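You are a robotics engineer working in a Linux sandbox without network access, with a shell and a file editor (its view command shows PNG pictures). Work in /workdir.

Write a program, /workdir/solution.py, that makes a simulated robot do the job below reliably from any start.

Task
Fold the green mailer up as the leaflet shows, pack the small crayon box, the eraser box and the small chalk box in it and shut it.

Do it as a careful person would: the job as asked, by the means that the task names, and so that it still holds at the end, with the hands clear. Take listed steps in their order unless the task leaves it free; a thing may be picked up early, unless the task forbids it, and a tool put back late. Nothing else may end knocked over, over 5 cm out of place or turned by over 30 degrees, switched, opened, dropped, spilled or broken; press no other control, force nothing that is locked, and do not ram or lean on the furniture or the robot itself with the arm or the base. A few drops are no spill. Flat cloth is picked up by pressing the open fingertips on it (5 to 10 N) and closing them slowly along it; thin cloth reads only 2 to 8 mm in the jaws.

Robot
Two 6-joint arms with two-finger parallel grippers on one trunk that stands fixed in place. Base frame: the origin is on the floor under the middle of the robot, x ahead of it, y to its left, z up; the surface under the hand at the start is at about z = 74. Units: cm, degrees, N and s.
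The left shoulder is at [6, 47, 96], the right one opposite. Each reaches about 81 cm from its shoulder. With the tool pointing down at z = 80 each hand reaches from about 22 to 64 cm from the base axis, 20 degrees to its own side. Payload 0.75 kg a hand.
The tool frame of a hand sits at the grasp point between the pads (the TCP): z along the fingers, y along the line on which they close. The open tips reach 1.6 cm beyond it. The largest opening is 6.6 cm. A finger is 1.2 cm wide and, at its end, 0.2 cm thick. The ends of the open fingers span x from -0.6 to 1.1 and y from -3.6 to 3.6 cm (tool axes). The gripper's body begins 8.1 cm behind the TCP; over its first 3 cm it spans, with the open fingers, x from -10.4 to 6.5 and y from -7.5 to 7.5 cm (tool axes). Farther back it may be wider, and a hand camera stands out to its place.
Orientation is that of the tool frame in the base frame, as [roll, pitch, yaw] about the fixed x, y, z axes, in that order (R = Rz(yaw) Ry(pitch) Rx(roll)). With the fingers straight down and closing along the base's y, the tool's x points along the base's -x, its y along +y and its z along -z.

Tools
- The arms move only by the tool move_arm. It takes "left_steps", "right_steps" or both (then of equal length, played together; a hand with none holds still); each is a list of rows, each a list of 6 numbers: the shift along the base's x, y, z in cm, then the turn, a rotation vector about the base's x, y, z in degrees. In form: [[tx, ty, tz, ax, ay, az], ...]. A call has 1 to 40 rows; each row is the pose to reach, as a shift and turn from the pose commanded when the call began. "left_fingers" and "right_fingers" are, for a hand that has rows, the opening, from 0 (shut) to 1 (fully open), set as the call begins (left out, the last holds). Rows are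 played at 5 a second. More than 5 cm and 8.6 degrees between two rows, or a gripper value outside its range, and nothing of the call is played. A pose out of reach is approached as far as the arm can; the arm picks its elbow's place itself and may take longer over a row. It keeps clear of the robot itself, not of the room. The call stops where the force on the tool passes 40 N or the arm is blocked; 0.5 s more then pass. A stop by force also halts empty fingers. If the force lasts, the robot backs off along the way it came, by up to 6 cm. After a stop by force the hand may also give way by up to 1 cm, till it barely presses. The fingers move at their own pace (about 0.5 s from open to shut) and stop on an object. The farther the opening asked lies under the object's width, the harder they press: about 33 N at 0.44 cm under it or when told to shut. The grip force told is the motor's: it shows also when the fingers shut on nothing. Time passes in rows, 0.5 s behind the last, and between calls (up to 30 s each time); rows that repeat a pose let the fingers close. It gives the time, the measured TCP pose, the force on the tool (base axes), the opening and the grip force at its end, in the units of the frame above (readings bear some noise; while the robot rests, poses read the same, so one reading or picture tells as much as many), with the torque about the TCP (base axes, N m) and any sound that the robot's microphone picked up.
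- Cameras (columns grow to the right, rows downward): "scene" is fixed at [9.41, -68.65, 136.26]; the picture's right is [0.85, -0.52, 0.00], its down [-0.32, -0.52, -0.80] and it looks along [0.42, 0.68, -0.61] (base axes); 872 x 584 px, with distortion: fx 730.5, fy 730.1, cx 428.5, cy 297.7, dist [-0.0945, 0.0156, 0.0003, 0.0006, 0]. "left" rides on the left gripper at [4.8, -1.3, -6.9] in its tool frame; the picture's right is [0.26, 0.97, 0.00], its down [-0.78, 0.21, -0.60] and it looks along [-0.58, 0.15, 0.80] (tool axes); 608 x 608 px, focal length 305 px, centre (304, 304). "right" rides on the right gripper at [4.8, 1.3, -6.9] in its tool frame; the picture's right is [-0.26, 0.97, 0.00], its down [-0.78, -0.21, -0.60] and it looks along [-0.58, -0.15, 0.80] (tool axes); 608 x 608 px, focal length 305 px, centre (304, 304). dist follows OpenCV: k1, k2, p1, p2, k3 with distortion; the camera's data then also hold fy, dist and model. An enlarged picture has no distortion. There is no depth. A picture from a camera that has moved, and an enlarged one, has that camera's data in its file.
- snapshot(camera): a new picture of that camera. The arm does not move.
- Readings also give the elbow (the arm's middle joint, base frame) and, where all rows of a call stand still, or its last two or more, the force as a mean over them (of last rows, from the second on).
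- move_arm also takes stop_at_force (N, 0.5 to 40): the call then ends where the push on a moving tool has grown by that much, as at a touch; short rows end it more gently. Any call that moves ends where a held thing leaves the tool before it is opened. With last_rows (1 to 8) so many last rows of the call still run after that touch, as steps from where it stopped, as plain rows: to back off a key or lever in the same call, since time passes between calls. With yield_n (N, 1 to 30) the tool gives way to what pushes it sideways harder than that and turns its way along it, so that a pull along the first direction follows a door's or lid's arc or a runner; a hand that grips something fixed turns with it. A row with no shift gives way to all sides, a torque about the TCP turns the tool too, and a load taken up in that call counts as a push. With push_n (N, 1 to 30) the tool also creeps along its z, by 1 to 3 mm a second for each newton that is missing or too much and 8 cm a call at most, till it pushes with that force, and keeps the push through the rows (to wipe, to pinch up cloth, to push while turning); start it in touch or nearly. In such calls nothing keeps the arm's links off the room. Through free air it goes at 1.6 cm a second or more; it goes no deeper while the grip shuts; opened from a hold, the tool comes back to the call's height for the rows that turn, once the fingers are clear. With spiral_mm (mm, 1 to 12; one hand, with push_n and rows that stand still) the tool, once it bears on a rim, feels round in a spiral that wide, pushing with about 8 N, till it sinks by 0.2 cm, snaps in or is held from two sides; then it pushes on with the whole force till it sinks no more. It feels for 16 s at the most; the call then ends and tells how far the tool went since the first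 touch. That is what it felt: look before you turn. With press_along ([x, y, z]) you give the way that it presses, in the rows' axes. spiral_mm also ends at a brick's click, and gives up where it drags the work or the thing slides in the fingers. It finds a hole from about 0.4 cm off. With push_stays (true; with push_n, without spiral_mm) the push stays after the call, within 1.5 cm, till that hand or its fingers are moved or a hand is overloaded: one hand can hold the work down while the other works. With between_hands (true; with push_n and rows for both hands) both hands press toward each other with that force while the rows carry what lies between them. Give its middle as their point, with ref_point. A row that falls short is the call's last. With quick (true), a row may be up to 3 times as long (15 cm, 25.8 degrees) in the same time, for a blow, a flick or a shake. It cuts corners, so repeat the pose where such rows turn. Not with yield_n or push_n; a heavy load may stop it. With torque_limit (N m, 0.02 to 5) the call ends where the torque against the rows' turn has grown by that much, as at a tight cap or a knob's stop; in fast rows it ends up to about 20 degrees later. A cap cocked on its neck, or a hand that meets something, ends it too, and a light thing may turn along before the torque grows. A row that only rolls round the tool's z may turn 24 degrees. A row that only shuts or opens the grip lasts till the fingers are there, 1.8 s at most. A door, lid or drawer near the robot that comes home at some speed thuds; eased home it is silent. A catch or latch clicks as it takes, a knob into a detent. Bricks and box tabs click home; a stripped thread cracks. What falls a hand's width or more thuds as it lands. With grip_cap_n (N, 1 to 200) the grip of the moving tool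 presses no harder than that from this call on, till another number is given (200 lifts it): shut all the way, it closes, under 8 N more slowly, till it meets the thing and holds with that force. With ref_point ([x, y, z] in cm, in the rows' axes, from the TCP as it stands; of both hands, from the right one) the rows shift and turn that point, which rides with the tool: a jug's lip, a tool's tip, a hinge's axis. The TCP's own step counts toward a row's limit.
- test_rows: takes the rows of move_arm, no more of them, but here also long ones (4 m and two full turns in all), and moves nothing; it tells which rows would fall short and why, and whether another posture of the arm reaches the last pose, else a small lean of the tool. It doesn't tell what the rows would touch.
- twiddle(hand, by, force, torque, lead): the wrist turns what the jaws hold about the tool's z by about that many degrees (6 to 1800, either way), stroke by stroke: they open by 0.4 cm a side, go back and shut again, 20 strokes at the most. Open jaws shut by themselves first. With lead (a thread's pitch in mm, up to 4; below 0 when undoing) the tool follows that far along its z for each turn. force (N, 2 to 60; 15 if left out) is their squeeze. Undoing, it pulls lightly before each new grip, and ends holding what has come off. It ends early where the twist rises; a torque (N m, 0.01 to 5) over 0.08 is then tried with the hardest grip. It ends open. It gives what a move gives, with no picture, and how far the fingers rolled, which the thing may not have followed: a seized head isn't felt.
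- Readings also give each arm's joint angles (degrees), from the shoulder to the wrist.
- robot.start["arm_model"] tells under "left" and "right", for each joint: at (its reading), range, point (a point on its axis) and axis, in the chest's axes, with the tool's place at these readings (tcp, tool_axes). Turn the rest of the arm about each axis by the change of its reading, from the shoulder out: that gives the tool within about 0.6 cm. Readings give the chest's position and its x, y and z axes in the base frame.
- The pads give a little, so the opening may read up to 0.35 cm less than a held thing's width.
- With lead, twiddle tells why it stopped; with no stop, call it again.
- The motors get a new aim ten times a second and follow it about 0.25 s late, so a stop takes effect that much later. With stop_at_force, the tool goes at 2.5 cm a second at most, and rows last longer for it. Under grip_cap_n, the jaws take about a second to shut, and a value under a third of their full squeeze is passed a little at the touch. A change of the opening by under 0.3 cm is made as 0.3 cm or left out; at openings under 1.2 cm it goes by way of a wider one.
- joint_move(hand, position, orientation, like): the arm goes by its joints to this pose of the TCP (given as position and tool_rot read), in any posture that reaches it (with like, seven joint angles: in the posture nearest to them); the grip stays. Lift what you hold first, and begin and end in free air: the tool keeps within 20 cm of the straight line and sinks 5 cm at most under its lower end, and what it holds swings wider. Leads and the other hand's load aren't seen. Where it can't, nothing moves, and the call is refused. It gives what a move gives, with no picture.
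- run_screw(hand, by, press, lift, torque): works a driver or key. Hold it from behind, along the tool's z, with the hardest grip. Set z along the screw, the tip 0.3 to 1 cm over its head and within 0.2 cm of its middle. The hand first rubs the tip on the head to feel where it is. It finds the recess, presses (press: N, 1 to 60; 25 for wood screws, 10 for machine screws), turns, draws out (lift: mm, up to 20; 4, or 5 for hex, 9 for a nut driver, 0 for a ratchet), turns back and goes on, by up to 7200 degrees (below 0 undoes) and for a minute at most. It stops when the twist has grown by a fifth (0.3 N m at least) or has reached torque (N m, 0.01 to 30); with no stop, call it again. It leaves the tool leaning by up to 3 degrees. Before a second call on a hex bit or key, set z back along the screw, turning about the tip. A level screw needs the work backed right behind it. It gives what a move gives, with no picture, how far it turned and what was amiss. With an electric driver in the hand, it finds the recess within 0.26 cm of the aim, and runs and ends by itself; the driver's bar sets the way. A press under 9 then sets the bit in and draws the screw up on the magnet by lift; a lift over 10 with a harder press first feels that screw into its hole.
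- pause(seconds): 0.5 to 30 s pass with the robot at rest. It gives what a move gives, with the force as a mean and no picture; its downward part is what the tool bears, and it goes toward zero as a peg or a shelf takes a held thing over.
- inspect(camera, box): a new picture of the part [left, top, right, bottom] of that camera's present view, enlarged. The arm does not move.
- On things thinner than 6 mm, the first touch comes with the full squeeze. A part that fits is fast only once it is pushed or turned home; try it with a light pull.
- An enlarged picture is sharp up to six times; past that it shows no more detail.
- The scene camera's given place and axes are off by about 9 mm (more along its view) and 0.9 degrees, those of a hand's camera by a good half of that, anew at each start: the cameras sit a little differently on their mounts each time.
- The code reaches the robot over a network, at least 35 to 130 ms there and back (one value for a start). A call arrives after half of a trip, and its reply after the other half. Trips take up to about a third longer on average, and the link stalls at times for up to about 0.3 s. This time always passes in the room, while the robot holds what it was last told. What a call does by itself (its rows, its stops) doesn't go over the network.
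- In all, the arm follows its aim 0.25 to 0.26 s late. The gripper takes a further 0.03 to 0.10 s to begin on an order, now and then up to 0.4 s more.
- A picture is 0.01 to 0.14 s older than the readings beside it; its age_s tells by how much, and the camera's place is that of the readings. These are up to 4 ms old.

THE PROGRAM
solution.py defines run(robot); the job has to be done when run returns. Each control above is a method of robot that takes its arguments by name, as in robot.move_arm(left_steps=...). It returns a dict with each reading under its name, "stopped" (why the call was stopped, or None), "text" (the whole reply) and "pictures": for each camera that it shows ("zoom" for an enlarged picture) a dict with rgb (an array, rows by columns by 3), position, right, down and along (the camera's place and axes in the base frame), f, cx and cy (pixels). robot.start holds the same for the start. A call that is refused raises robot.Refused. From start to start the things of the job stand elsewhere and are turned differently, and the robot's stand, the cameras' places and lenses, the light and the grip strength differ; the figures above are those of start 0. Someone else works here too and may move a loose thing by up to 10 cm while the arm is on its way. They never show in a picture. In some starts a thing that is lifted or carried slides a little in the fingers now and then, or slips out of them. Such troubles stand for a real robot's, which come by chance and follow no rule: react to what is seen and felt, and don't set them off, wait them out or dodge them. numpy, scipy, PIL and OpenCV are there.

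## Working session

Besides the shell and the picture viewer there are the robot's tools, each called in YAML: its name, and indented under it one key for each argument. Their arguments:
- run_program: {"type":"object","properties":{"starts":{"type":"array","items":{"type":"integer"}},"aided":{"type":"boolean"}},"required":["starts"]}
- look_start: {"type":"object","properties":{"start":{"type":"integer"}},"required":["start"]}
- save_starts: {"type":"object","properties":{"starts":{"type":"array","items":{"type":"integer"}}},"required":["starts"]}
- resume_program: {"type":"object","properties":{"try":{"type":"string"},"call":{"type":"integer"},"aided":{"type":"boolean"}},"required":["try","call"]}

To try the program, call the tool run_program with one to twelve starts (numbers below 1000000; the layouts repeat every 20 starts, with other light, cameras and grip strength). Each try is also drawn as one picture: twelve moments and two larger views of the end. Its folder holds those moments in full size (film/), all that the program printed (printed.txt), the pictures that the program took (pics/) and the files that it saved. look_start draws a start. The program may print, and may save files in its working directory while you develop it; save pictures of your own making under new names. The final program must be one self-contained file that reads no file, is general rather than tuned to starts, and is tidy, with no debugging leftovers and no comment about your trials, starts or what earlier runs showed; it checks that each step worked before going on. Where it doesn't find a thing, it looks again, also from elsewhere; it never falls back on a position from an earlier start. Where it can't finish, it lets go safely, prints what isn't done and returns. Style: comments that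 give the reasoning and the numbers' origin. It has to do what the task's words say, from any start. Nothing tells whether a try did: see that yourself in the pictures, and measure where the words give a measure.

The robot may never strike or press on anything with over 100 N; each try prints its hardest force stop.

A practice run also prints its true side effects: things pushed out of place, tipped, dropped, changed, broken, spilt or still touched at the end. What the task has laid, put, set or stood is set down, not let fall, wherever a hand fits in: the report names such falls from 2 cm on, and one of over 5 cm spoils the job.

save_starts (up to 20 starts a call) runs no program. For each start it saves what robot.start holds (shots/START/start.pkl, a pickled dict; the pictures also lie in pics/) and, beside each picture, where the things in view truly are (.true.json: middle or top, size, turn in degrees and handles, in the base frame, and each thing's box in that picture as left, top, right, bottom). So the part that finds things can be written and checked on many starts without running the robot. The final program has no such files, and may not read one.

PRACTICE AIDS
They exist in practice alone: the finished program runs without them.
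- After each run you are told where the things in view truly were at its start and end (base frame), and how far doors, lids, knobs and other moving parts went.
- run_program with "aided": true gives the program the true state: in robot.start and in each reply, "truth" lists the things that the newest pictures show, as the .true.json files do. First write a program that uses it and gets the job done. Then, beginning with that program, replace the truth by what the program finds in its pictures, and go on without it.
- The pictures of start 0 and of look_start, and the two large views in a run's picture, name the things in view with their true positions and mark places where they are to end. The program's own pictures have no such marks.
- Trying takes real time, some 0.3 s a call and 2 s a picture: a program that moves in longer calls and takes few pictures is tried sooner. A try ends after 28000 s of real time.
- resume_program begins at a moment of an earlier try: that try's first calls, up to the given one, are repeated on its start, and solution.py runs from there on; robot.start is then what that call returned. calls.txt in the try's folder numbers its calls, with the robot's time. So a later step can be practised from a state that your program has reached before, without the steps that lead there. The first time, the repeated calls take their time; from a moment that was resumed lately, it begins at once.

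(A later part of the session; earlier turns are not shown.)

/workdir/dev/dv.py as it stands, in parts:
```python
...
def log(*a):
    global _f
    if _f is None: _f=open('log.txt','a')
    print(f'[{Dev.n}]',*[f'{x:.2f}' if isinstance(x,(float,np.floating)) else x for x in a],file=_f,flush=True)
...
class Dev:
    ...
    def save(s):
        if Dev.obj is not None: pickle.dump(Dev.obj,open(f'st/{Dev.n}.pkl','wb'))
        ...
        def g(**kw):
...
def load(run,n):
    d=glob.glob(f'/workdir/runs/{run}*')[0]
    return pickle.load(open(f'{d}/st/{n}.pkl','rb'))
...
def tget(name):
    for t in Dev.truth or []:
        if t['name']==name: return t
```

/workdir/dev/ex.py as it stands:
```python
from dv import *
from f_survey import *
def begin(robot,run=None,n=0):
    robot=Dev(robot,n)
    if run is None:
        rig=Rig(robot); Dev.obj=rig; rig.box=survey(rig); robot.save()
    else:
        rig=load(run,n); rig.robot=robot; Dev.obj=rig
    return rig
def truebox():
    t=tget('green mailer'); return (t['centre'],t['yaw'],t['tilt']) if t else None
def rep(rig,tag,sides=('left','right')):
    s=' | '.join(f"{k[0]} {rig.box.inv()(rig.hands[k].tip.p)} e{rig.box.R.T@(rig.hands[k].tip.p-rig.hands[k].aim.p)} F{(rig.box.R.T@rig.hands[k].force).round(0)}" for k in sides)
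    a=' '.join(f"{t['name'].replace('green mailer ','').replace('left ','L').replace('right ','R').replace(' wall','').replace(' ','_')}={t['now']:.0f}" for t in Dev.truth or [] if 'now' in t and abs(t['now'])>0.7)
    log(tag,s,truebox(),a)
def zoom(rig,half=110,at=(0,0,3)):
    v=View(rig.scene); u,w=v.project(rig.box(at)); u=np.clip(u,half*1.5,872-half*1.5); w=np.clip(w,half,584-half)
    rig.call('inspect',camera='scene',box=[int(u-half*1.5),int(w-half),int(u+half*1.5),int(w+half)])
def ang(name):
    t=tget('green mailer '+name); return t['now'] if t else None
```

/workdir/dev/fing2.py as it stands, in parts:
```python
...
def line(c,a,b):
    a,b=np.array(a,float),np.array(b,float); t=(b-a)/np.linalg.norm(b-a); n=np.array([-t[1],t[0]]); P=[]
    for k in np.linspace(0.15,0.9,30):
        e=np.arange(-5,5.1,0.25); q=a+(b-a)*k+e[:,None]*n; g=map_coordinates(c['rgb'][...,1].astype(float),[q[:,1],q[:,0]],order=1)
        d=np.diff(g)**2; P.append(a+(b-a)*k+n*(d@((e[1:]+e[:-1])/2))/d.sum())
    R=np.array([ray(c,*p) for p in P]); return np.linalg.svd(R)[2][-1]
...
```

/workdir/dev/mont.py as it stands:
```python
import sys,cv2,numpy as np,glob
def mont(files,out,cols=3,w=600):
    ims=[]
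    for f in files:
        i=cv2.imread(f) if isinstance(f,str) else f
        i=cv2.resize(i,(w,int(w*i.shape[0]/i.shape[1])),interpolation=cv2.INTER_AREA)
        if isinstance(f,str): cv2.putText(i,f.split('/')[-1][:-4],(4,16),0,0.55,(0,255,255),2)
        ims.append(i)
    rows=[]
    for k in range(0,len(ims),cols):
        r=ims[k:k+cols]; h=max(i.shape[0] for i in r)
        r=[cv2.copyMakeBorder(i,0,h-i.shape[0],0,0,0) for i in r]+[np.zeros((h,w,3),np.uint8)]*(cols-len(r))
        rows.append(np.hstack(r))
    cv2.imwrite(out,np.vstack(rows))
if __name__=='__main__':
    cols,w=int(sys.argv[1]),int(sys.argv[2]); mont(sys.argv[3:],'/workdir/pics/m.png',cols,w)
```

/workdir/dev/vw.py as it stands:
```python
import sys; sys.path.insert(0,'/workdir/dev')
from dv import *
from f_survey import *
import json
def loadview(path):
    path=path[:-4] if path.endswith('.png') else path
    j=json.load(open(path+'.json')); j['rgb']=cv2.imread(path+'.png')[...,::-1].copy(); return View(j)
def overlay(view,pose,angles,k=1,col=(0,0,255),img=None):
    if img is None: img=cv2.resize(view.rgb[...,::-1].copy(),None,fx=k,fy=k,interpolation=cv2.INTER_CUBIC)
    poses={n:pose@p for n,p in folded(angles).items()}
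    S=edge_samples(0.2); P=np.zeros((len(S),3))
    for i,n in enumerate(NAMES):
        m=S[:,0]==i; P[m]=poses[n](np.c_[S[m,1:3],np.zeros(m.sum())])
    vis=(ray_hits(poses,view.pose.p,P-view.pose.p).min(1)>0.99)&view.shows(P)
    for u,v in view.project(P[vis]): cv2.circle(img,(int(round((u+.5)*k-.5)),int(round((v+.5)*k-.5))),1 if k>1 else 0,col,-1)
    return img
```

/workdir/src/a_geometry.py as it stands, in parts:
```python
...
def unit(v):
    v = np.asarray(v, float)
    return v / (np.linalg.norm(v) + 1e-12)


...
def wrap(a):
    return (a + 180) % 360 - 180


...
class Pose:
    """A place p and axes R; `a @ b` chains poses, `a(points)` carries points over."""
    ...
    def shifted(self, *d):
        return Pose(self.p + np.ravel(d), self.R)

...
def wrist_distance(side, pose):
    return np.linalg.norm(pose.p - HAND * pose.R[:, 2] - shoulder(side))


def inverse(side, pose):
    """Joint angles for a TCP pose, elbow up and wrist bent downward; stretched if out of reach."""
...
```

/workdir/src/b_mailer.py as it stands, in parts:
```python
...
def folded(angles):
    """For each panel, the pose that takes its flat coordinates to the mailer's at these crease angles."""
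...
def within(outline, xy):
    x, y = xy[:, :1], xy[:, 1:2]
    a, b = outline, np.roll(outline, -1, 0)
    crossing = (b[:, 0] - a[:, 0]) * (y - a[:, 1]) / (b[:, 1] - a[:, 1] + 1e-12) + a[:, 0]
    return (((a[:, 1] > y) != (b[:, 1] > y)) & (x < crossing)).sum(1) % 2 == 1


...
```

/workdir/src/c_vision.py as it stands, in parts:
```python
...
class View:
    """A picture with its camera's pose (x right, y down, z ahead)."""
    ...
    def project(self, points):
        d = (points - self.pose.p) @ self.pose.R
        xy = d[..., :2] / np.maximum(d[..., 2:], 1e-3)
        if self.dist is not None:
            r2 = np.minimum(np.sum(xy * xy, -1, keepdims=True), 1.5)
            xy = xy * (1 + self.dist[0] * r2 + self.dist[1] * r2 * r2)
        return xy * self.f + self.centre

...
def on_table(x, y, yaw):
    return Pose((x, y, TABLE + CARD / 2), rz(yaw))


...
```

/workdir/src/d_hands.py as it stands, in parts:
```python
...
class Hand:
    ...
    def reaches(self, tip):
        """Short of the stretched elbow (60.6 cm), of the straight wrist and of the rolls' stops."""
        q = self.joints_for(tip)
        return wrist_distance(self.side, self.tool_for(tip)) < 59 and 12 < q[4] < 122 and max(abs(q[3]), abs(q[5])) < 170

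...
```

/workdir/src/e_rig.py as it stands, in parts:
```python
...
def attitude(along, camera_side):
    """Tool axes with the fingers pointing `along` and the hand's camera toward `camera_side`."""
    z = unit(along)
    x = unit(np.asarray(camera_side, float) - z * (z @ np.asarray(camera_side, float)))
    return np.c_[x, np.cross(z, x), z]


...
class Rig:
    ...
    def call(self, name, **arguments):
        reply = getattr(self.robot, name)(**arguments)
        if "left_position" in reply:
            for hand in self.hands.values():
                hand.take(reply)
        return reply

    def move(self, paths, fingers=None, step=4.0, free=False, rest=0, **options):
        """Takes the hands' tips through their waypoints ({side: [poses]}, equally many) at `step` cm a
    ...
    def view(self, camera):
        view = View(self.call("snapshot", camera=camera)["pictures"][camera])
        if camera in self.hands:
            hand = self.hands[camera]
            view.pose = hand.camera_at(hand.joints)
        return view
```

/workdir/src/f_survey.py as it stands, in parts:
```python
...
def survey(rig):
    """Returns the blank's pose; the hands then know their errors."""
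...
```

```bash
cd /workdir; ls start0/pics pics | head -80; ls shots/2 shots/2/pics; cat shots/2/pics/*scene*.true.json | head -c 5000
```

```text
pics:
all_right.png
all_scene.png
m.png
rect.png

start0/pics:
000_left.json
000_left.png
000_right.json
000_right.png
000_scene.json
000_scene.png
shots/2:
pics
start.pkl

shots/2/pics:
000_left.json
000_left.png
000_left.true.json
000_right.json
000_right.png
000_right.true.json
000_scene.json
000_scene.png
000_scene.true.json
{"time_s": 0.0, "things": [{"name": "green mailer", "centre": [34.3, -12.4, 74.1], "size": [18.6, 10.3, 0.3], "yaw": -92.0, "tilt": 0, "foot_top_z": [74.0, 74.3], "box": [343, 369, 423, 500]}, {"name": "small crayon box", "centre": [48.3, 23.2, 75.2], "size": [9.0, 5.0, 1.7], "yaw": -99.0, "tilt": 0, "foot_top_z": [74.4, 76.1], "box": [431, 201, 464, 248]}, {"name": "green mailer inside", "top": [34.7, -12.4, 74.3], "size": [14.2, 7.6], "yaw": -92.0}, {"name": "eraser box", "centre": [39.9, 25.0, 75.2], "size": [6.2, 4.2, 1.6], "yaw": -99.0, "tilt": 0, "foot_top_z": [74.4, 76.0], "box": [383, 203, 411, 237]}, {"name": "small chalk box", "centre": [32.1, 26.8, 75.2], "size": [8.4, 3.6, 1.6], "yaw": -99.0, "tilt": 0, "foot_top_z": [74.4, 76.0], "box": [337, 195, 365, 239]}, {"name": "green mailer left front ear", "centre": [26.8, -0.9, 74.1], "handles": [[27.2, 0.8, 74.1]], "moves": "turns", "axis": [1.0, -0.03, 0.0], "pivot": [26.5, -3.2, 74.1], "now": -0.0, "shut_open": [90.0, 0.0], "box": [305, 349, 341, 380]}, {"name": "green mailer front wall", "centre": [26.3, -12.2, 74.1], "moves": "turns", "axis": [0.03, 1.0, 0.0], "pivot": [29.2, -12.2, 74.1], "now": 0.0, "shut_open": [90.0, 0.0], "box": [300, 376, 345, 502]}, {"name": "green mailer left outer wall", "centre": [34.7, -0.1, 74.1], "moves": "turns",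 "axis": [1.0, -0.03, 0.0], "pivot": [34.6, -3.1, 74.1], "now": -0.0, "shut_open": [90.0, 0.0], "box": [342, 335, 414, 375]}, {"name": "green mailer left wall top", "centre": [34.8, 3.1, 74.1], "moves": "turns", "axis": [1.0, -0.03, 0.0], "pivot": [34.8, 2.7, 74.1], "now": -0.0, "shut_open": [90.0, 0.0], "box": [344, 332, 408, 341]}, {"name": "green mailer left inner wall", "centre": [34.9, 6.2, 74.1], "handles": [[34.9, 8.3, 74.1]], "moves": "turns", "axis": [1.0, -0.03, 0.0], "pivot": [34.8, 3.4, 74.1], "now": -0.0, "shut_open": [90.0, 0.0], "box": [344, 302, 408, 337]}, {"name": "green mailer left back ear", "centre": [42.6, -1.4, 74.1], "handles": [[42.2, 0.3, 74.1]], "moves": "turns", "axis": [1.0, -0.03, 0.0], "pivot": [42.7, -3.6, 74.1], "now": 0.0, "shut_open": [90.0, 0.0], "box": [414, 342, 450, 371]}, {"name": "green mailer back wall", "centre": [42.4, -12.6, 74.1], "moves": "turns", "axis": [-0.03, -1.0, 0.0], "pivot": [39.5, -12.5, 74.1], "now": -0.0, "shut_open": [90.0, 0.0], "box": [413, 368, 466, 492]}, {"name": "green mailer right front ear", "centre": [26.1, -23.4, 74.1], "handles": [[26.4, -25.1, 74.1]], "moves": "turns", "axis": [-1.0, 0.03, 0.0], "pivot": [26.0, -21.1, 74.1], "now": -0.0, "shut_open": [90.0, 0.0], "box": [303, 497, 343, 537]}, {"name": "green mailer right outer wall", "centre": [34.0, -24.6, 74.1], "moves": "turns", "axis": [-1.0, 0.03, 0.0], "pivot": [34.1, -21.7, 74.1], "now": -0.0, "shut_open": [90.0, 0.0], "box": [343, 493, 427, 546]}, {"name": "supply tray", "centre": [39.9, 25.0, 74.5], "size": [13.0, 28.0, 1.0], "yaw": -102.0, "tilt": 0, "foot_top_z": [74.0, 75.0], "box": [315, 188, 481, 260]}, {"name": "green mailer right wall top", "centre": [33.9, -27.9, 74.1], "moves": "turns", "axis": [-1.0, 0.03, 0.0], "pivot": [33.9, -27.5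, 74.1], "now": -0.0, "shut_open": [90.0, 0.0], "box": [348, 538, 424, 550]}]}
```

View /workdir/start0/pics/000_scene.png

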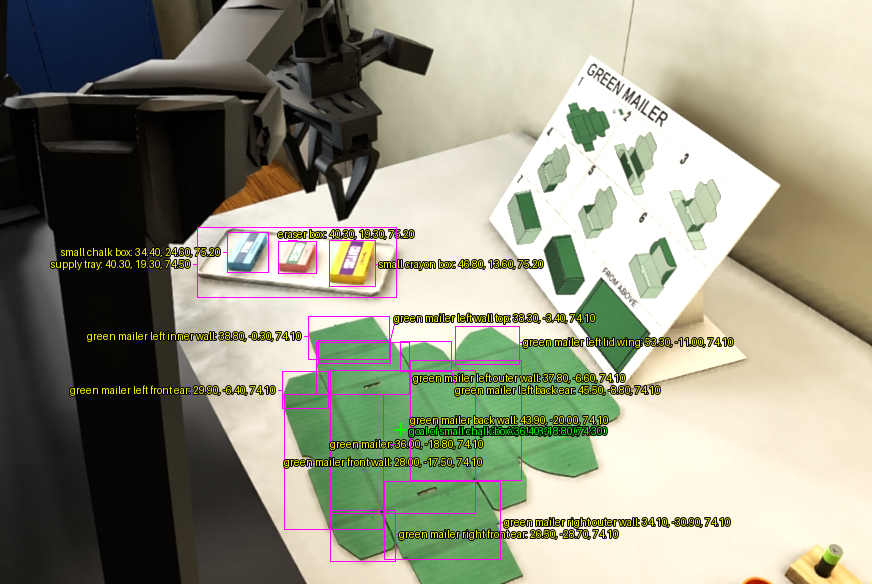

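```bash
cd /workdir; cat > dev/top2.py <<'EOF'
from vw import *
from mont import mont
ims=[]
for s in range(20):
    v=loadview(f'/workdir/shots/{s}/pics/000_scene')
    k=3.6
    X,Y=np.meshgrid(np.arange(85,10,-1/k),np.arange(45,-60,-1/k),indexing='ij')
    P=np.stack([X,Y,np.full_like(X,74.1)],-1); uv=v.project(P).astype(np.float32)
    im=cv2.remap(v.rgb[...,::-1].copy(),uv[...,0],uv[...,1],cv2.INTER_LINEAR)
    def px(p): return (int((45-p[1])*k),int((85-p[0])*k))
    T={t['name']:t for t in json.load(open(f'/workdir/shots/{s}/pics/000_scene.true.json'))['things']}
    for c in ('left','right'):
        for t in json.load(open(f'/workdir/shots/{s}/pics/000_{c}.true.json'))['things']: T.setdefault(t['name'],t)
    m=T.get('green mailer')
    if m:
        B=on_table(*m['centre'][:2],m['yaw'])
        for p in PANELS.values():
            cv2.polylines(im,[np.array([px(B((x,y,0))) for x,y in p['outline']])],True,(0,255,255),1)
    t=T.get('supply tray')
    if t:
        B=on_table(*t['centre'][:2],t['yaw']); a,b=t['size'][0]/2,t['size'][1]/2
        cv2.polylines(im,[np.array([px(B((x,y,0))) for x,y in ((a,b),(a,-b),(-a,-b),(-a,b))])],True,(255,0,255),1)
    for x in (17,36,62): cv2.line(im,px((x,45)),px((x,-60)),(0,0,255),1)
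    cv2.line(im,px((10,0)),px((85,0)),(0,0,255),1)
    cv2.putText(im,f"{s}: {m['centre'][:2]} {m['yaw']}" if m else str(s),(4,16),0,0.5,(255,255,0),2)
    ims.append(im)
mont(ims,'/workdir/pics/m.png',4,378)
EOF
dev/py /workdir/dev/top2.py
```

```text
(no output)
```

View /workdir/pics/m.png

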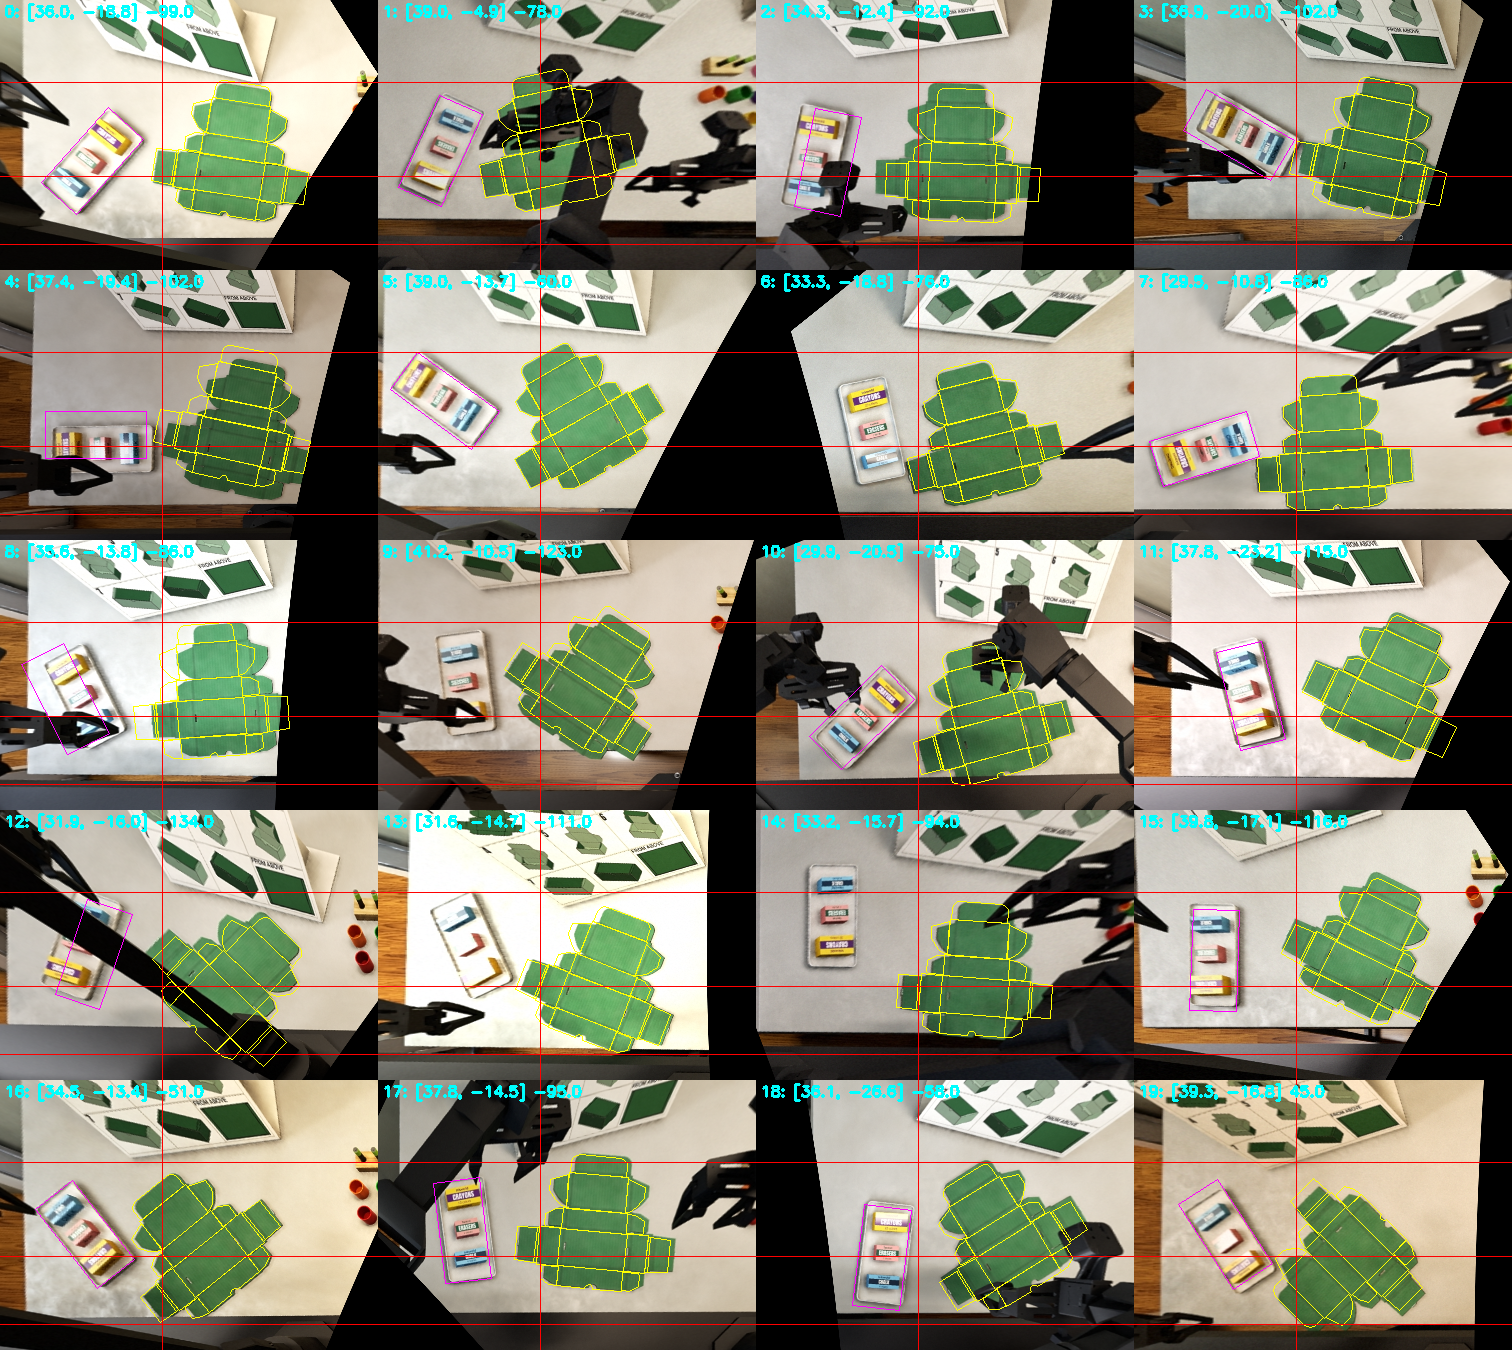

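```bash
cd /workdir; cat > solution.py <<'EOF'
import sys; sys.path.insert(0,'/workdir/dev')
from ex import *
def run(robot):
    rig=begin(robot,'012',36)
    sc=rig.call('snapshot',camera='scene')['pictures']['scene']; v=View(sc)
    a=v.pose.R[:,2]; down=unit(vec(0,0,-1)-a*(a@vec(0,0,-1))); side=np.cross(down,a)
    at=vec(36,-14,84); out=[]
    for cam,w in ((side,6.6),(-a,6.6),(a,0),(side,0)):
        P=Pose(at,attitude(down,cam)); log(rig.hands['right'].reaches(P))
        if not rig.hands['right'].reaches(P):
            P=Pose(at,attitude(down,-cam)); log(rig.hands['right'].reaches(P))
        rig.move({'right':P},fingers={'right':w},free=True,rest=3)
        u,t=v.project(P((0,0,-11)))
        r=rig.call('inspect',camera='scene',box=[int(u-130),int(t-130),int(u+130),int(t+130)])
        out.append((r['pictures']['zoom'],rig.hands['right'].tip,rig.hands['right'].opening))
    pickle.dump(out,open('grip.pkl','wb'))
EOF
```

```text
(no output)
```

resume_program:
  try: "runs/012_start2"
  call: 36
  aided: true

```text
start 2: the program ran to its end; ended at 74 s after 9 calls; force stops 0; side effects: none; picture: runs/020_start2/film.png
truly, at the start (base frame, cm): green mailer middle [34.3, -12.4, 74.1], turned -92.0 degrees; small crayon box middle [48.3, 23.2, 75.2], turned -99.0 degrees; green mailer inside top [34.7, -12.4, 74.3], turned -92.0 degrees; eraser box middle [39.9, 25.0, 75.2], turned -99.0 degrees; small chalk box middle [32.1, 26.8, 75.2], turned -99.0 degrees; green mailer left front ear middle [26.8, -0.9, 74.1], turned to -0.0 degrees (shut 90.0, open 0.0); green mailer front wall middle [26.3, -12.2, 74.1], turned to 0.0 degrees (shut 90.0, open 0.0); green mailer left outer wall middle [34.7, -0.1, 74.1], turned to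 -0.0 degrees (shut 90.0, open 0.0); green mailer left wall top middle [34.8, 3.1, 74.1], turned to -0.0 degrees (shut 90.0, open 0.0); green mailer left inner wall middle [34.9, 6.2, 74.1], turned to -0.0 degrees (shut 90.0, open 0.0); green mailer left back ear middle [42.6, -1.4, 74.1], turned to 0.0 degrees (shut 90.0, open 0.0); green mailer back wall middle [42.4, -12.6, 74.1], turned to -0.0 degrees (shut 90.0, open 0.0); green mailer right front ear middle [26.1, -23.4, 74.1], turned to -0.0 degrees (shut 90.0, open 0.0); green mailer right outer wall middle [34.0, -24.6, 74.1], turned to -0.0 degrees (shut 90.0, open 0.0); supply tray middle [39.9, 25.0, 74.5], turned -102.0 degrees; green mailer right wall top middle [33.9, -27.9, 74.1], turned to -0.0 degrees (shut 90.0, open 0.0)
truly, at the end (base frame, cm): green mailer middle [34.3, -12.4, 74.1], turned -92.0 degrees; small crayon box middle [48.3, 23.2, 75.2], turned -99.0 degrees; green mailer inside top [34.7, -12.4, 74.3], turned -92.0 degrees; eraser box middle [39.9, 25.0, 75.2], turned -99.0 degrees; small chalk box middle [32.1, 26.8, 75.2], turned -99.0 degrees; green mailer back wall middle [42.4, -12.6, 74.1], turned to -0.0 degrees (shut 90.0, open 0.0); green mailer front wall middle [26.3, -12.2, 74.1], turned to 0.0 degrees (shut 90.0, open 0.0); green mailer right outer wall middle [34.0, -24.6, 74.1], turned to -0.0 degrees (shut 90.0, open 0.0); green mailer right back ear middle [41.9, -23.9, 74.1], turned to 0.0 degrees (shut 90.0, open 0.0); green mailer left outer wall middle [34.7, -0.1, 74.1], turned to -0.0 degrees (shut 90.0, open 0.0); green mailer left back ear middle [42.6, -1.4, 74.1], turned to 0.0 degrees (shut 90.0, open 0.0); green mailer lid middle [50.3, -12.8, 74.1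], turned to -0.0 degrees (shut 90.0, open 0.0); green mailer right front ear middle [26.1, -23.4, 74.1], turned to -0.0 degrees (shut 90.0, open 0.0); green mailer left front ear middle [26.8, -0.9, 74.1], turned to -0.0 degrees (shut 90.0, open 0.0); green mailer right wall top middle [33.9, -27.9, 74.1], turned to -0.0 degrees (shut 90.0, open 0.0); green mailer left wall top middle [34.8, 3.1, 74.1], turned to -0.0 degrees (shut 90.0, open 0.0)
truly, parts that move: green mailer left front ear turns from 90 (shut) to 0 (open) degrees: -0 at the start, -0 to -0 on the way, -0 at the end; green mailer front wall turns from 90 (shut) to 0 (open) degrees: 0 at the start, 0 to 0 on the way, 0 at the end; green mailer left outer wall turns from 90 (shut) to 0 (open) degrees: -0 at the start, -0 to -0 on the way, -0 at the end; green mailer left wall top turns from 90 (shut) to 0 (open) degrees: -0 at the start, -0 to -0 on the way, -0 at the end; green mailer left inner wall turns from 90 (shut) to 0 (open) degrees: -0 at the start, -0 to -0 on the way, -0 at the end; green mailer left back ear turns from 90 (shut) to 0 (open) degrees: 0 at the start, 0 to 0 on the way, 0 at the end; green mailer back wall turns from 90 (shut) to 0 (open) degrees: -0 at the start, -0 to -0 on the way, -0 at the end; green mailer right front ear turns from 90 (shut) to 0 (open) degrees: -0 at the start, -0 to -0 on the way, -0 at the end
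```

```bash
cd /workdir; cat > dev/shape.py <<'EOF'
"""dev: box model of the gripper, in the tip frame"""
from vw import *
def hexa(x0,y0,z0,x1,y1,z1):
    return np.array([(x,y,z0) for x,y in ((x0[0],y0[0]),(x0[1],y0[0]),(x0[1],y0[1]),(x0[0],y0[1]))]+[(x,y,z1) for x,y in ((x1[0],y1[0]),(x1[1],y1[0]),(x1[1],y1[1]),(x1[0],y1[1]))],float)
def box(x,y,z): return hexa(x,y,z[0],x,y,z[1])
def parts(w,side='right'):
    P={}
    for s in (-1,1):
        P[f'f{s}']=hexa((-.5,.5),(s*w/2,s*(w/2+.15)),0,(-3.6,2.0),(s*(w/2+.8),s*(w/2+3.5)),-8)
    P['rail']=box((-3,2.5),(-7.5,7.5),(-9.7,-12.7))
    P['bracket']=box((-10.4,-3),(-2.5,2.5),(-9.7,-14))
    P['wrist']=box((-3,3),(-3,3),(-12.7,-22))
    return P
ED=[(0,1),(1,2),(2,3),(3,0),(4,5),(5,6),(6,7),(7,4),(0,4),(1,5),(2,6),(3,7)]
EOF
cat > /tmp/g.py <<'EOF'
from shape import *
from mont import mont
ims=[]
for pic,tip,w in pickle.load(open('/workdir/runs/020_start2/grip.pkl','rb')):
    v=View(pic); im=v.rgb[...,::-1].copy(); im=(255*(im/255)**0.6).astype(np.uint8)
    # grid in the plane through the tool axis, facing the camera
    a=tip.R.T@v.pose.R[:,2]; h=vec(1,0,0) if abs(a[1])>0.7 else vec(0,1,0)
    for i in range(-12,13,2):
        for j in range(0,-23,-2):
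            u=v.project(tip(h*i+vec(0,0,j))); cv2.circle(im,(int(u[0]),int(u[1])),3 if (i%10 and j%10) else 5,(0,0,255) if i>=0 else (255,100,0),-1)
    ims.append(im); print(im.shape,w,h)
mont(ims,'/workdir/pics/m.png',2,760)
EOF
dev/py /tmp/g.py
```

```text
(583, 872, 3) 6.61 [1. 0. 0.]
(583, 872, 3) 6.61 [1. 0. 0.]
(583, 872, 3) 0.0 [1. 0. 0.]
(583, 872, 3) 0.0 [1. 0. 0.]
```

View /workdir/pics/m.png

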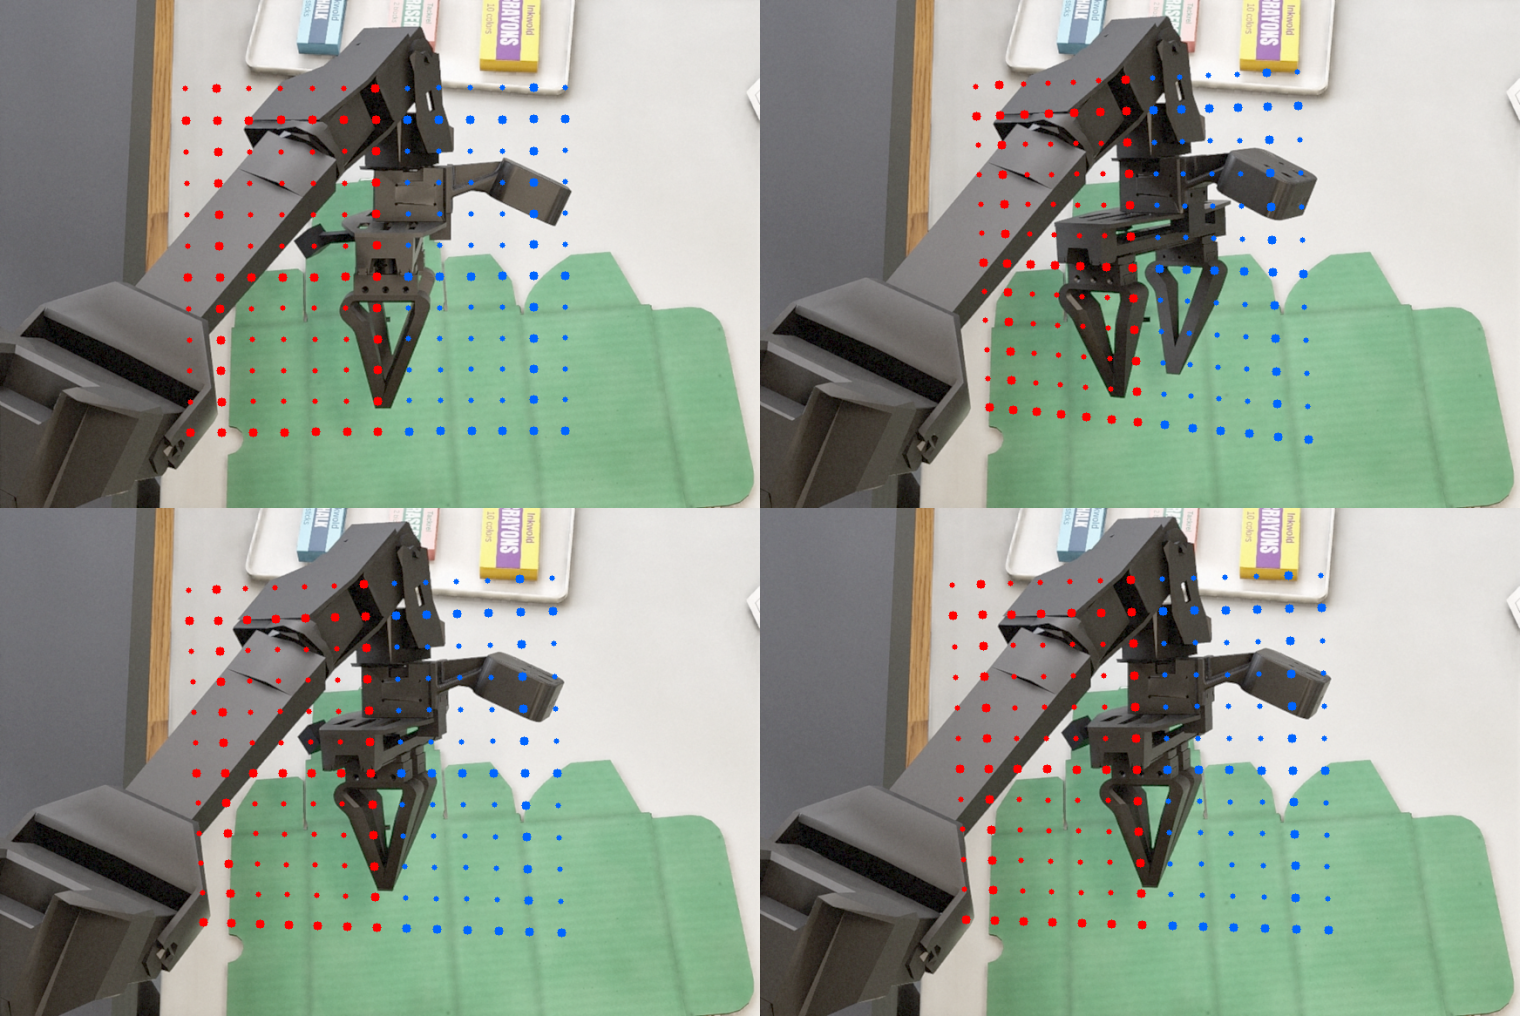

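```bash
cd /workdir; dev/lg; grep -v "^left_\|^right_\|^chest" runs/020_start2/texts.txt | cut -c1-260 | head -40; grep "right_joint" runs/020_start2/texts.txt
```

```text
020_start2
[37] False
[37] False
[38] NOTE right hand out of reach, approached as far as the arm can: row 11 (row 11: joint 5 at its end (1 is at the shoulder); short by 0.4 cm and 1.0 degrees)
[39] False
[39] False
[40] NOTE right hand out of reach, approached as far as the arm can: row 6 (row 6: joint 5 at its end (1 is at the shoulder); short by 0.3 cm and 3.0 degrees)
[41] False
[41] False
[42] NOTE right hand out of reach, approached as far as the arm can: row 4 (row 4: joint 5 at its end (1 is at the shoulder); short by 0.2 cm and 3.0 degrees)
[43] False
[43] False
[44] NOTE right hand out of reach, approached as far as the arm can: row 2 (row 2: joint 5 at its end (1 is at the shoulder); short by 0.4 cm and 4.0 degrees)
--- 37 snapshot {'camera': 'scene'}
taken
--- 38 move_arm {'right_fingers': 1.0}
clock: 69.6
right hand out of reach, approached as far as the arm can: row 11 (row 11: joint 5 at its end (1 is at the shoulder); short by 0.4 cm and 1.0 degrees)
right joints allow a turn about the tool's z of: [110.0, -230.0]
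--- 39 inspect {'camera': 'scene', 'box': [251, 211, 511, 471]}
2.22 times; it has an f, cx and cy of its own
--- 40 move_arm {'right_fingers': 1.0}
clock: 71.5
right hand out of reach, approached as far as the arm can: row 6 (row 6: joint 5 at its end (1 is at the shoulder); short by 0.3 cm and 3.0 degrees)
right joints allow a turn about the tool's z of: [90.0, -260.0]
--- 41 inspect {'camera': 'scene', 'box': [251, 211, 511, 471]}
2.22 times; it has an f, cx and cy of its own
--- 42 move_arm {'right_fingers': 0.0}
clock: 73.1
right hand out of reach, approached as far as the arm can: row 4 (row 4: joint 5 at its end (1 is at the shoulder); short by 0.2 cm and 3.0 degrees)
right joints allow a turn about the tool's z of: [100.0, -240.0]
--- 43 inspect {'camera': 'scene', 'box': [251, 211, 511, 471]}
2.22 times; it has an f, cx and cy of its own
--- 44 move_arm {'right_fingers': 0.0}
clock: 74.3
right hand out of reach, approached as far as the arm can: row 2 (row 2: joint 5 at its end (1 is at the shoulder); short by 0.4 cm and 4.0 degrees)
right joints allow a turn about the tool's z of: [100.0, -240.0]
--- 45 inspect {'camera': 'scene', 'box': [251, 211, 511, 471]}
2.22 times; it has an f, cx and cy of its own
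right_joint angles: [56.2, 63.0, 0.0, 39.0, -23.1, 125.5, 56.9]
right_joint angles: [57.0, 63.0, 0.0, 38.2, -24.4, 125.6, 84.7]
right_joint angles: [57.0, 62.9, 0.0, 37.9, -23.9, 125.5, 70.1]
right_joint angles: [56.6, 62.9, 0.0, 36.7, -23.9, 125.9, 68.0]
```

```bash
cd /workdir; cat > dev/shape.py <<'EOF'
"""dev: box model of the gripper (tip frame), clearances and drawings"""
from vw import *
from scipy.spatial import cKDTree
def hexa(x0,y0,z0,x1,y1,z1):
    return np.array([(x,y,z0) for x,y in ((x0[0],y0[0]),(x0[1],y0[0]),(x0[1],y0[1]),(x0[0],y0[1]))]+[(x,y,z1) for x,y in ((x1[0],y1[0]),(x1[1],y1[0]),(x1[1],y1[1]),(x1[0],y1[1]))],float)
def box(x,y,z): return hexa(x,y,z[0],x,y,z[1])
def parts(w,side='right'):
    P={}; c=1.3 if side=='right' else -1.3
    for s in (-1,1):
        P[f'f{s:+d}']=hexa((-.5,.5),(s*w/2,s*(w/2+.15)),0,(-3.2,2.2),(s*(w/2+.75),s*(w/2+3.1)),-7)
        P[f'c{s:+d}']=box((-2.6,2.0),(s*(w/2+.75),s*(w/2+3.3)),(-7,-9.3))
    P['rail']=box((-2.8,2.0),(-7.5,7.5),(-9.3,-11.8))
    P['cam']=box((2,6.1),(c-1.1,c+1.1),(-9.6,-11.7))
    P['motor']=box((-4,1.5),(-2.5,2.5),(-11.8,-15.5))
    P['d405']=np.array([(x,y,z) for y in (-2.2,2.2) for x,z in ((-7.2,-15.9),(-11.9,-13.9),(-11,-11.6),(-4,-13.8))])
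    P['wrist']=box((-3.5,2),(-3,3),(-15.5,-23))
    return P
ED=[(0,1),(1,2),(2,3),(3,0),(4,5),(5,6),(6,7),(7,4),(0,4),(1,5),(2,6),(3,7)]
FA=[(0,1,2,3),(4,5,6,7),(0,1,5,4),(1,2,6,5),(2,3,7,6),(3,0,4,7)]
_c={}
def cloud(w,side):
    k=(round(w,1),side)
    if k not in _c:
        out={}
        for n,V in parts(w,side).items():
            pts=[]
            for a,b,c,d in FA:
                nu=int(max(np.linalg.norm(V[b]-V[a]),np.linalg.norm(V[c]-V[d]))/0.35)+2; nv=int(max(np.linalg.norm(V[d]-V[a]),np.linalg.norm(V[c]-V[b]))/0.35)+2
                u,v=[g.ravel()[:,None] for g in np.meshgrid(np.linspace(0,1,nu),np.linspace(0,1,nv))]
                pts.append((1-v)*((1-u)*V[a]+u*V[b])+v*((1-u)*V[d]+u*V[c]))
            out[n]=np.vstack(pts)
        _c[k]=out
    return _c[k]
def pdist(name,pose,P):
    q=pose.inv()(P); o=PANELS[name]['outline']; d=np.full(len(q),1e3)
    for a,b in zip(o,np.roll(o,-1,0)):
        t=np.clip((q[:,:2]-a)@(b-a)/((b-a)@(b-a)),0,1); d=np.minimum(d,np.linalg.norm(q[:,:2]-a-t[:,None]*(b-a),axis=1))
    d[within(o,q[:,:2])]=0
    return np.hypot(d,q[:,2])-CARD/2
def clear(hands,angles,B=None,under=1.0,skip_tip=1.2):
    """hands: {side:(pose in mailer frame, opening)} -> text of near pairs"""
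    poses=folded(angles); out=[]; C={}
    for side,(T,w) in hands.items():
        C[side]={n:T(p[p[:,2]<-skip_tip]) for n,p in cloud(w,side).items()}
        for n,P in C[side].items():
            for name in NAMES:
                if np.abs(poses[name].R[2,2]-1)<1e-3 and abs(poses[name].p[2])<1e-3: continue
                q=poses[name].inv()(P); o=PANELS[name]['outline']
                m=(np.abs(q[:,2])<under+.2)&np.all(q[:,:2]>o.min(0)-under,1)&np.all(q[:,:2]<o.max(0)+under,1)
                if m.any():
                    d=pdist(name,poses[name],P[m]).min()
                    if d<under: out.append(f'{side[0]}.{n}-{name}:{d:.1f}')
            if n[0]!='f' and P[:,2].min()<under+0.5: out.append(f'{side[0]}.{n}-table:{P[:,2].min():.1f}')
            if B is not None:
                W=B(P); d=np.hypot(np.maximum(W[:,0]-17,0),np.maximum(W[:,2]-83,0)).min()
                if d<under: out.append(f'{side[0]}.{n}-platform:{d:.1f}')
        if B is not None:
            tool=B@T@NOMINAL_TIP.inv(); q=inverse(side,tool); wd=wrist_distance(side,tool)
            if not (wd<58 and 18<q[4]<118 and max(abs(q[3]),abs(q[5]))<160): out.append(f'{side[0]} REACH d{wd:.0f} q{q[3:].round()}')
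    if len(C)==2:
        a,b=(np.vstack(list(C[s].values()))[::3] for s in ('left','right'))
        d=cKDTree(a).query(b)[0].min()
        if d<4: out.append(f'hands:{d:.1f}')
    return ' '.join(out)
def draw(hands,angles,eye=(30,-50,30),k=11,size=420,at=(0,0,7)):
    z=unit(-vec(*eye)); x=unit(np.cross(z,(0,0,1)) if abs(z[2])<0.99 else vec(1,0,0)); y=np.cross(z,x); M=np.array([x,y,z])
    pts=[];col=[]
    for n,p in folded(angles).items():
        o=PANELS[n]['outline']; g=np.stack(np.meshgrid(np.arange(o[:,0].min(),o[:,0].max(),.08),np.arange(o[:,1].min(),o[:,1].max(),.08)),-1).reshape(-1,2); g=g[within(o,g)]
        sh=0.55+0.45*abs(p.R[:,2]@unit((.3,-.5,.8))); pts.append(p(np.c_[g,np.zeros(len(g))])); col.append(np.tile(vec(90,200,90)*sh,(len(g),1)))
        e=np.vstack([a+(b-a)*np.linspace(0,1,150)[:,None] for a,b in zip(o,np.roll(o,-1,0))]); pts.append(p(np.c_[e,np.zeros(len(e))])-0.15*z); col.append(np.zeros((len(e),3)))
    for side,(T,w) in hands.items():
        for n,P in cloud(w,side).items():
            pts.append(T(P)); col.append(np.tile((255,150,80) if side=='left' else (80,120,255),(len(P),1)))
        for n,V in parts(w,side).items():
            e=np.vstack([V[a]+(V[b]-V[a])*np.linspace(0,1,120)[:,None] for a,b in ED]); pts.append(T(e)); col.append(np.tile((120,50,0) if side=='left' else (0,0,140),(len(e),1)))
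    P=(np.vstack(pts)-at)@M.T; col=np.vstack(col); o=np.argsort(-P[:,2]); uv=(P[o,:2]*k+size/2).astype(int); ok=np.all((uv>=0)&(uv<size),1)
    im=np.full((size,size,3),255,np.uint8); im[uv[ok,1],uv[ok,0]]=col[o][ok]; return im
EOF
cat > src/g_work.py <<'EOF'
from f_survey import *

# ----------------------------------------------------------------------------------------------
# Working on the mailer: all poses from here on are in the mailer's axes
# ----------------------------------------------------------------------------------------------

# Fingers straight down, named by the side that the hand's camera is on.
CAM_LEFT, CAM_FRONT, CAM_RIGHT, CAM_BACK = (rz(a) @ DOWN for a in (0, 90, 180, -90))


def finger_at(point, R, opening, outward):
    """Tip pose that puts the inner edge of one fingertip on `point`: that of the finger on the `outward` side."""
    y = R[:, 1] * np.sign(R[:, 1] @ np.asarray(outward, float))
    return Pose(np.asarray(point, float) - y * opening / 2, R)


def swung(name, angle):
    """The pose of a panel that is turned on its crease, all others lying flat."""
    return folded({name: angle})[name]


class Work(Rig):
    def __init__(self, robot):
        super().__init__(robot)
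        self.box, self.angles = None, {}

    def go(self, paths, fingers=None, **options):
        paths = {s: [self.box @ p for p in (path if isinstance(path, list) else [path])] for s, path in paths.items()}
        return self.move(paths, fingers, **options)

    def at(self, side):
        return self.box.inv() @ self.hands[side].aim

    def look(self, cameras, creases=None, doubt=(0.6, 2.0)):
        views = [self.view(c) for c in cameras]
        fit = Fit(views, self.box, self.angles, (doubt[0], doubt[0], 0.01, 0.01, 0.01, doubt[1]), (0.1, 0.2), creases)
        log("look", fit.support, fit.expected, "moved", self.box.inv()(fit.pose.p)[:2], wrap(fit.pose.yaw - self.box.yaw), "to", fit.pose.p[:2], fit.pose.yaw,
            {n: (round(fit.angles[n]), round(s, 1)) for n, s in fit.crease_sd.items()})
        self.box, self.angles = on_table(*fit.pose.p[:2], fit.pose.yaw), fit.angles
        return fit
EOF
cat > dev/ex.py <<'EOF'
from dv import *
import importlib
for _f in sorted(glob.glob('/workdir/src/[g-z]_*.py')): globals().update({k:v for k,v in vars(importlib.import_module(os.path.basename(_f)[:-3])).items() if not k.startswith('__')})
def begin(robot,run=None,n=0):
    robot=Dev(robot,n)
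    if run is None:
        rig=Work(robot); Dev.obj=rig; rig.box=survey(rig); robot.save()
    else:
        rig=load(run,n); rig.robot=robot; Dev.obj=rig; rig.__class__=Work
        if not hasattr(rig,'angles'): rig.angles={}
    return rig
def truebox():
    t=tget('green mailer'); return (t['centre'],t['yaw'],t['tilt']) if t else None
def short(n): return n.replace('green mailer ','').replace('left ','L').replace('right ','R').replace(' wall','').replace(' ','_')
def rep(rig,tag,sides=('left','right')):
    s=' | '.join(f"{k[0]} {rig.box.inv()(rig.hands[k].tip.p)} e{rig.box.R.T@(rig.hands[k].tip.p-rig.hands[k].aim.p)} F{(rig.box.R.T@rig.hands[k].force).round(0)} w{rig.hands[k].opening}" for k in sides)
    a=' '.join(f"{short(t['name'])}={t['now']:.0f}" for t in Dev.truth or [] if 'now' in t and abs(t['now'])>0.7)
    log(tag,s,truebox(),a)
def zoom(rig,half=120,at=(0,0,5)):
    if not hasattr(rig,'scene'): rig.scene=rig.call('snapshot',camera='scene')['pictures']['scene']
    v=View(rig.scene); u,w=v.project(rig.box(at)); u=np.clip(u,half*1.5,872-half*1.5); w=np.clip(w,half,584-half)
    rig.call('inspect',camera='scene',box=[int(u-half*1.5),int(w-half),int(u+half*1.5),int(w+half)])
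def ang(name):
    t=tget('green mailer '+name); return t['now'] if t else None
EOF
cat > solution.py <<'EOF'
import sys; sys.path.insert(0,'/workdir/dev')
from ex import *
def run(robot):
    rig=begin(robot,'012',36)
    # drag
    P=Pose((0,0,CARD/2),CAM_FRONT); goal=on_table(34,-20,-98)
    rig.go({'right':[P.shifted(0,0,10),P.shifted(0,0,1)]},fingers={'right':6.6},free=True)
    rig.go({'right':P.shifted(0,0,-0.4)},rest=1); rep(rig,'pressed',['right'])
    rig.box=goal
    rig.go({'right':P.shifted(0,0,-0.4)},step=1.5,rest=1); rep(rig,'dragged',['right'])
    rig.go({'right':[P.shifted(0,0,2),Pose((0,-4,14),CAM_FRONT)]},free=True)
    rig.look(['right'],doubt=(1.5,4)); rep(rig,'seen',['right'])
    # holder
    H=Pose((-5,2,CARD/2),rz(10)@ry(-35)@CAM_RIGHT)
    L=5.69
    def edge(a,press,tilt,s=0.0,w=6.6):
        p=swung('front',a)((4,-10.84+press,-CARD/2)); R=rx(tilt)@CAM_RIGHT
        return finger_at(p+R[:,2]*s,R,w,(0,-1,0))
    rig.go({'left':[H.shifted(-5,0,14),H.shifted(0,0,1)],'right':[edge(0,-.6,6).shifted(3,0,12),edge(0,-.6,6).shifted(0,0,3)]},fingers={'left':0},free=True)
    rig.go({'left':H.shifted(0.4,0,-0.9)},rest=2); rep(rig,'held')
    rig.look(['right']); zoom(rig)
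    for k in range(3):
        rig.go({'right':[edge(0,-.6,6).shifted(0,0,.5),edge(0,-.6,6,.2),edge(0,.45,6,.2)]+[edge(a,.45,6+a/3,.15) for a in (5,12,20,28)]},step=1.0); rep(rig,'flick')
        rig.go({'right':[edge(28,-1,12,0),edge(5,-1,6).shifted(0,0,.5)]},free=True); rep(rig,'let go',['right'])
    rig.look(['right'],{'front':10}); zoom(rig)
EOF
```

```text
(no output)
```

resume_program:
  try: "runs/012_start2"
  call: 36
  aided: true

```text
start 2: the program ran to its end; ended at 99 s after 17 calls; force stops 0; side effects: kit mailer is still touched; picture: runs/021_start2/film.png
truly, at the start (base frame, cm): green mailer middle [34.3, -12.4, 74.1], turned -92.0 degrees; small crayon box middle [48.3, 23.2, 75.2], turned -99.0 degrees; green mailer inside top [34.7, -12.4, 74.3], turned -92.0 degrees; eraser box middle [39.9, 25.0, 75.2], turned -99.0 degrees; small chalk box middle [32.1, 26.8, 75.2], turned -99.0 degrees; green mailer left front ear middle [26.8, -0.9, 74.1], turned to -0.0 degrees (shut 90.0, open 0.0); green mailer front wall middle [26.3, -12.2, 74.1], turned to 0.0 degrees (shut 90.0, open 0.0); green mailer left outer wall middle [34.7, -0.1, 74.1], turned to -0.0 degrees (shut 90.0, open 0.0); green mailer left wall top middle [34.8, 3.1, 74.1], turned to -0.0 degrees (shut 90.0, open 0.0); green mailer left inner wall middle [34.9, 6.2, 74.1], turned to -0.0 degrees (shut 90.0, open 0.0); green mailer left back ear middle [42.6, -1.4, 74.1], turned to 0.0 degrees (shut 90.0, open 0.0); green mailer back wall middle [42.4, -12.6, 74.1], turned to -0.0 degrees (shut 90.0, open 0.0); green mailer right front ear middle [26.1, -23.4, 74.1], turned to -0.0 degrees (shut 90.0, open 0.0); green mailer right outer wall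 middle [34.0, -24.6, 74.1], turned to -0.0 degrees (shut 90.0, open 0.0); supply tray middle [39.9, 25.0, 74.5], turned -102.0 degrees; green mailer right wall top middle [33.9, -27.9, 74.1], turned to -0.0 degrees (shut 90.0, open 0.0)
truly, at the end (base frame, cm): green mailer middle [34.5, -16.2, 74.1], turned -89.0 degrees; small crayon box middle [48.3, 23.2, 75.2], turned -99.0 degrees; green mailer inside top [34.9, -16.1, 74.3], turned -89.0 degrees; eraser box middle [39.9, 25.0, 75.2], turned -99.0 degrees; small chalk box middle [32.1, 26.8, 75.2], turned -99.0 degrees; green mailer front wall middle [26.5, -16.4, 74.2], turned to 1.2 degrees (shut 90.0, open 0.0); green mailer back wall middle [42.6, -16.0, 74.1], turned to 0.0 degrees (shut 90.0, open 0.0); green mailer left outer wall middle [34.2, -3.9, 74.1], turned to 0.0 degrees (shut 90.0, open 0.0); green mailer right front ear middle [26.9, -27.6, 74.2], turned to 0.0 degrees (shut 90.0, open 0.0); green mailer left back ear middle [42.2, -4.7, 74.2], turned to 0.0 degrees (shut 90.0, open 0.0); green mailer left wall top middle [34.1, -0.7, 74.2], turned to 0.0 degrees (shut 90.0, open 0.0); green mailer left front ear middle [26.3, -5.1, 74.2], turned to 0.0 degrees (shut 90.0, open 0.0); green mailer right outer wall middle [34.8, -28.4, 74.1], turned to 0.0 degrees (shut 90.0, open 0.0); green mailer lid middle [50.5, -15.8, 74.2], turned to -0.0 degrees (shut 90.0, open 0.0); green mailer left inner wall middle [34.1, 2.5, 74.2], turned to 0.0 degrees (shut 90.0, open 0.0); green mailer left lid wing middle [50.2, -5.5, 74.2], turned to 0.0 degrees (shut 90.0, open 0.0)
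truly, parts that move: green mailer left front ear turns from 90 (shut) to 0 (open) degrees: -0 at the start, -0 to -0 on the way, 0 at the end; green mailer front wall turns from 90 (shut) to 0 (open) degrees: 0 at the start, 0 to 1.2 on the way, 1.2 at the end; green mailer left outer wall turns from 90 (shut) to 0 (open) degrees: -0 at the start, -0 to -0 on the way, 0 at the end; green mailer left wall top turns from 90 (shut) to 0 (open) degrees: -0 at the start, -0 to -0 on the way, 0 at the end; green mailer left inner wall turns from 90 (shut) to 0 (open) degrees: -0 at the start, -0 to -0 on the way, 0 at the end; green mailer left back ear turns from 90 (shut) to 0 (open) degrees: 0 at the start, 0 to 0 on the way, 0 at the end; green mailer back wall turns from 90 (shut) to 0 (open) degrees: -0 at the start, -0 to -0 on the way, 0 at the end; green mailer right front ear turns from 90 (shut) to 0 (open) degrees: -0 at the start, -0 to -0 on the way, 0 at the end
```

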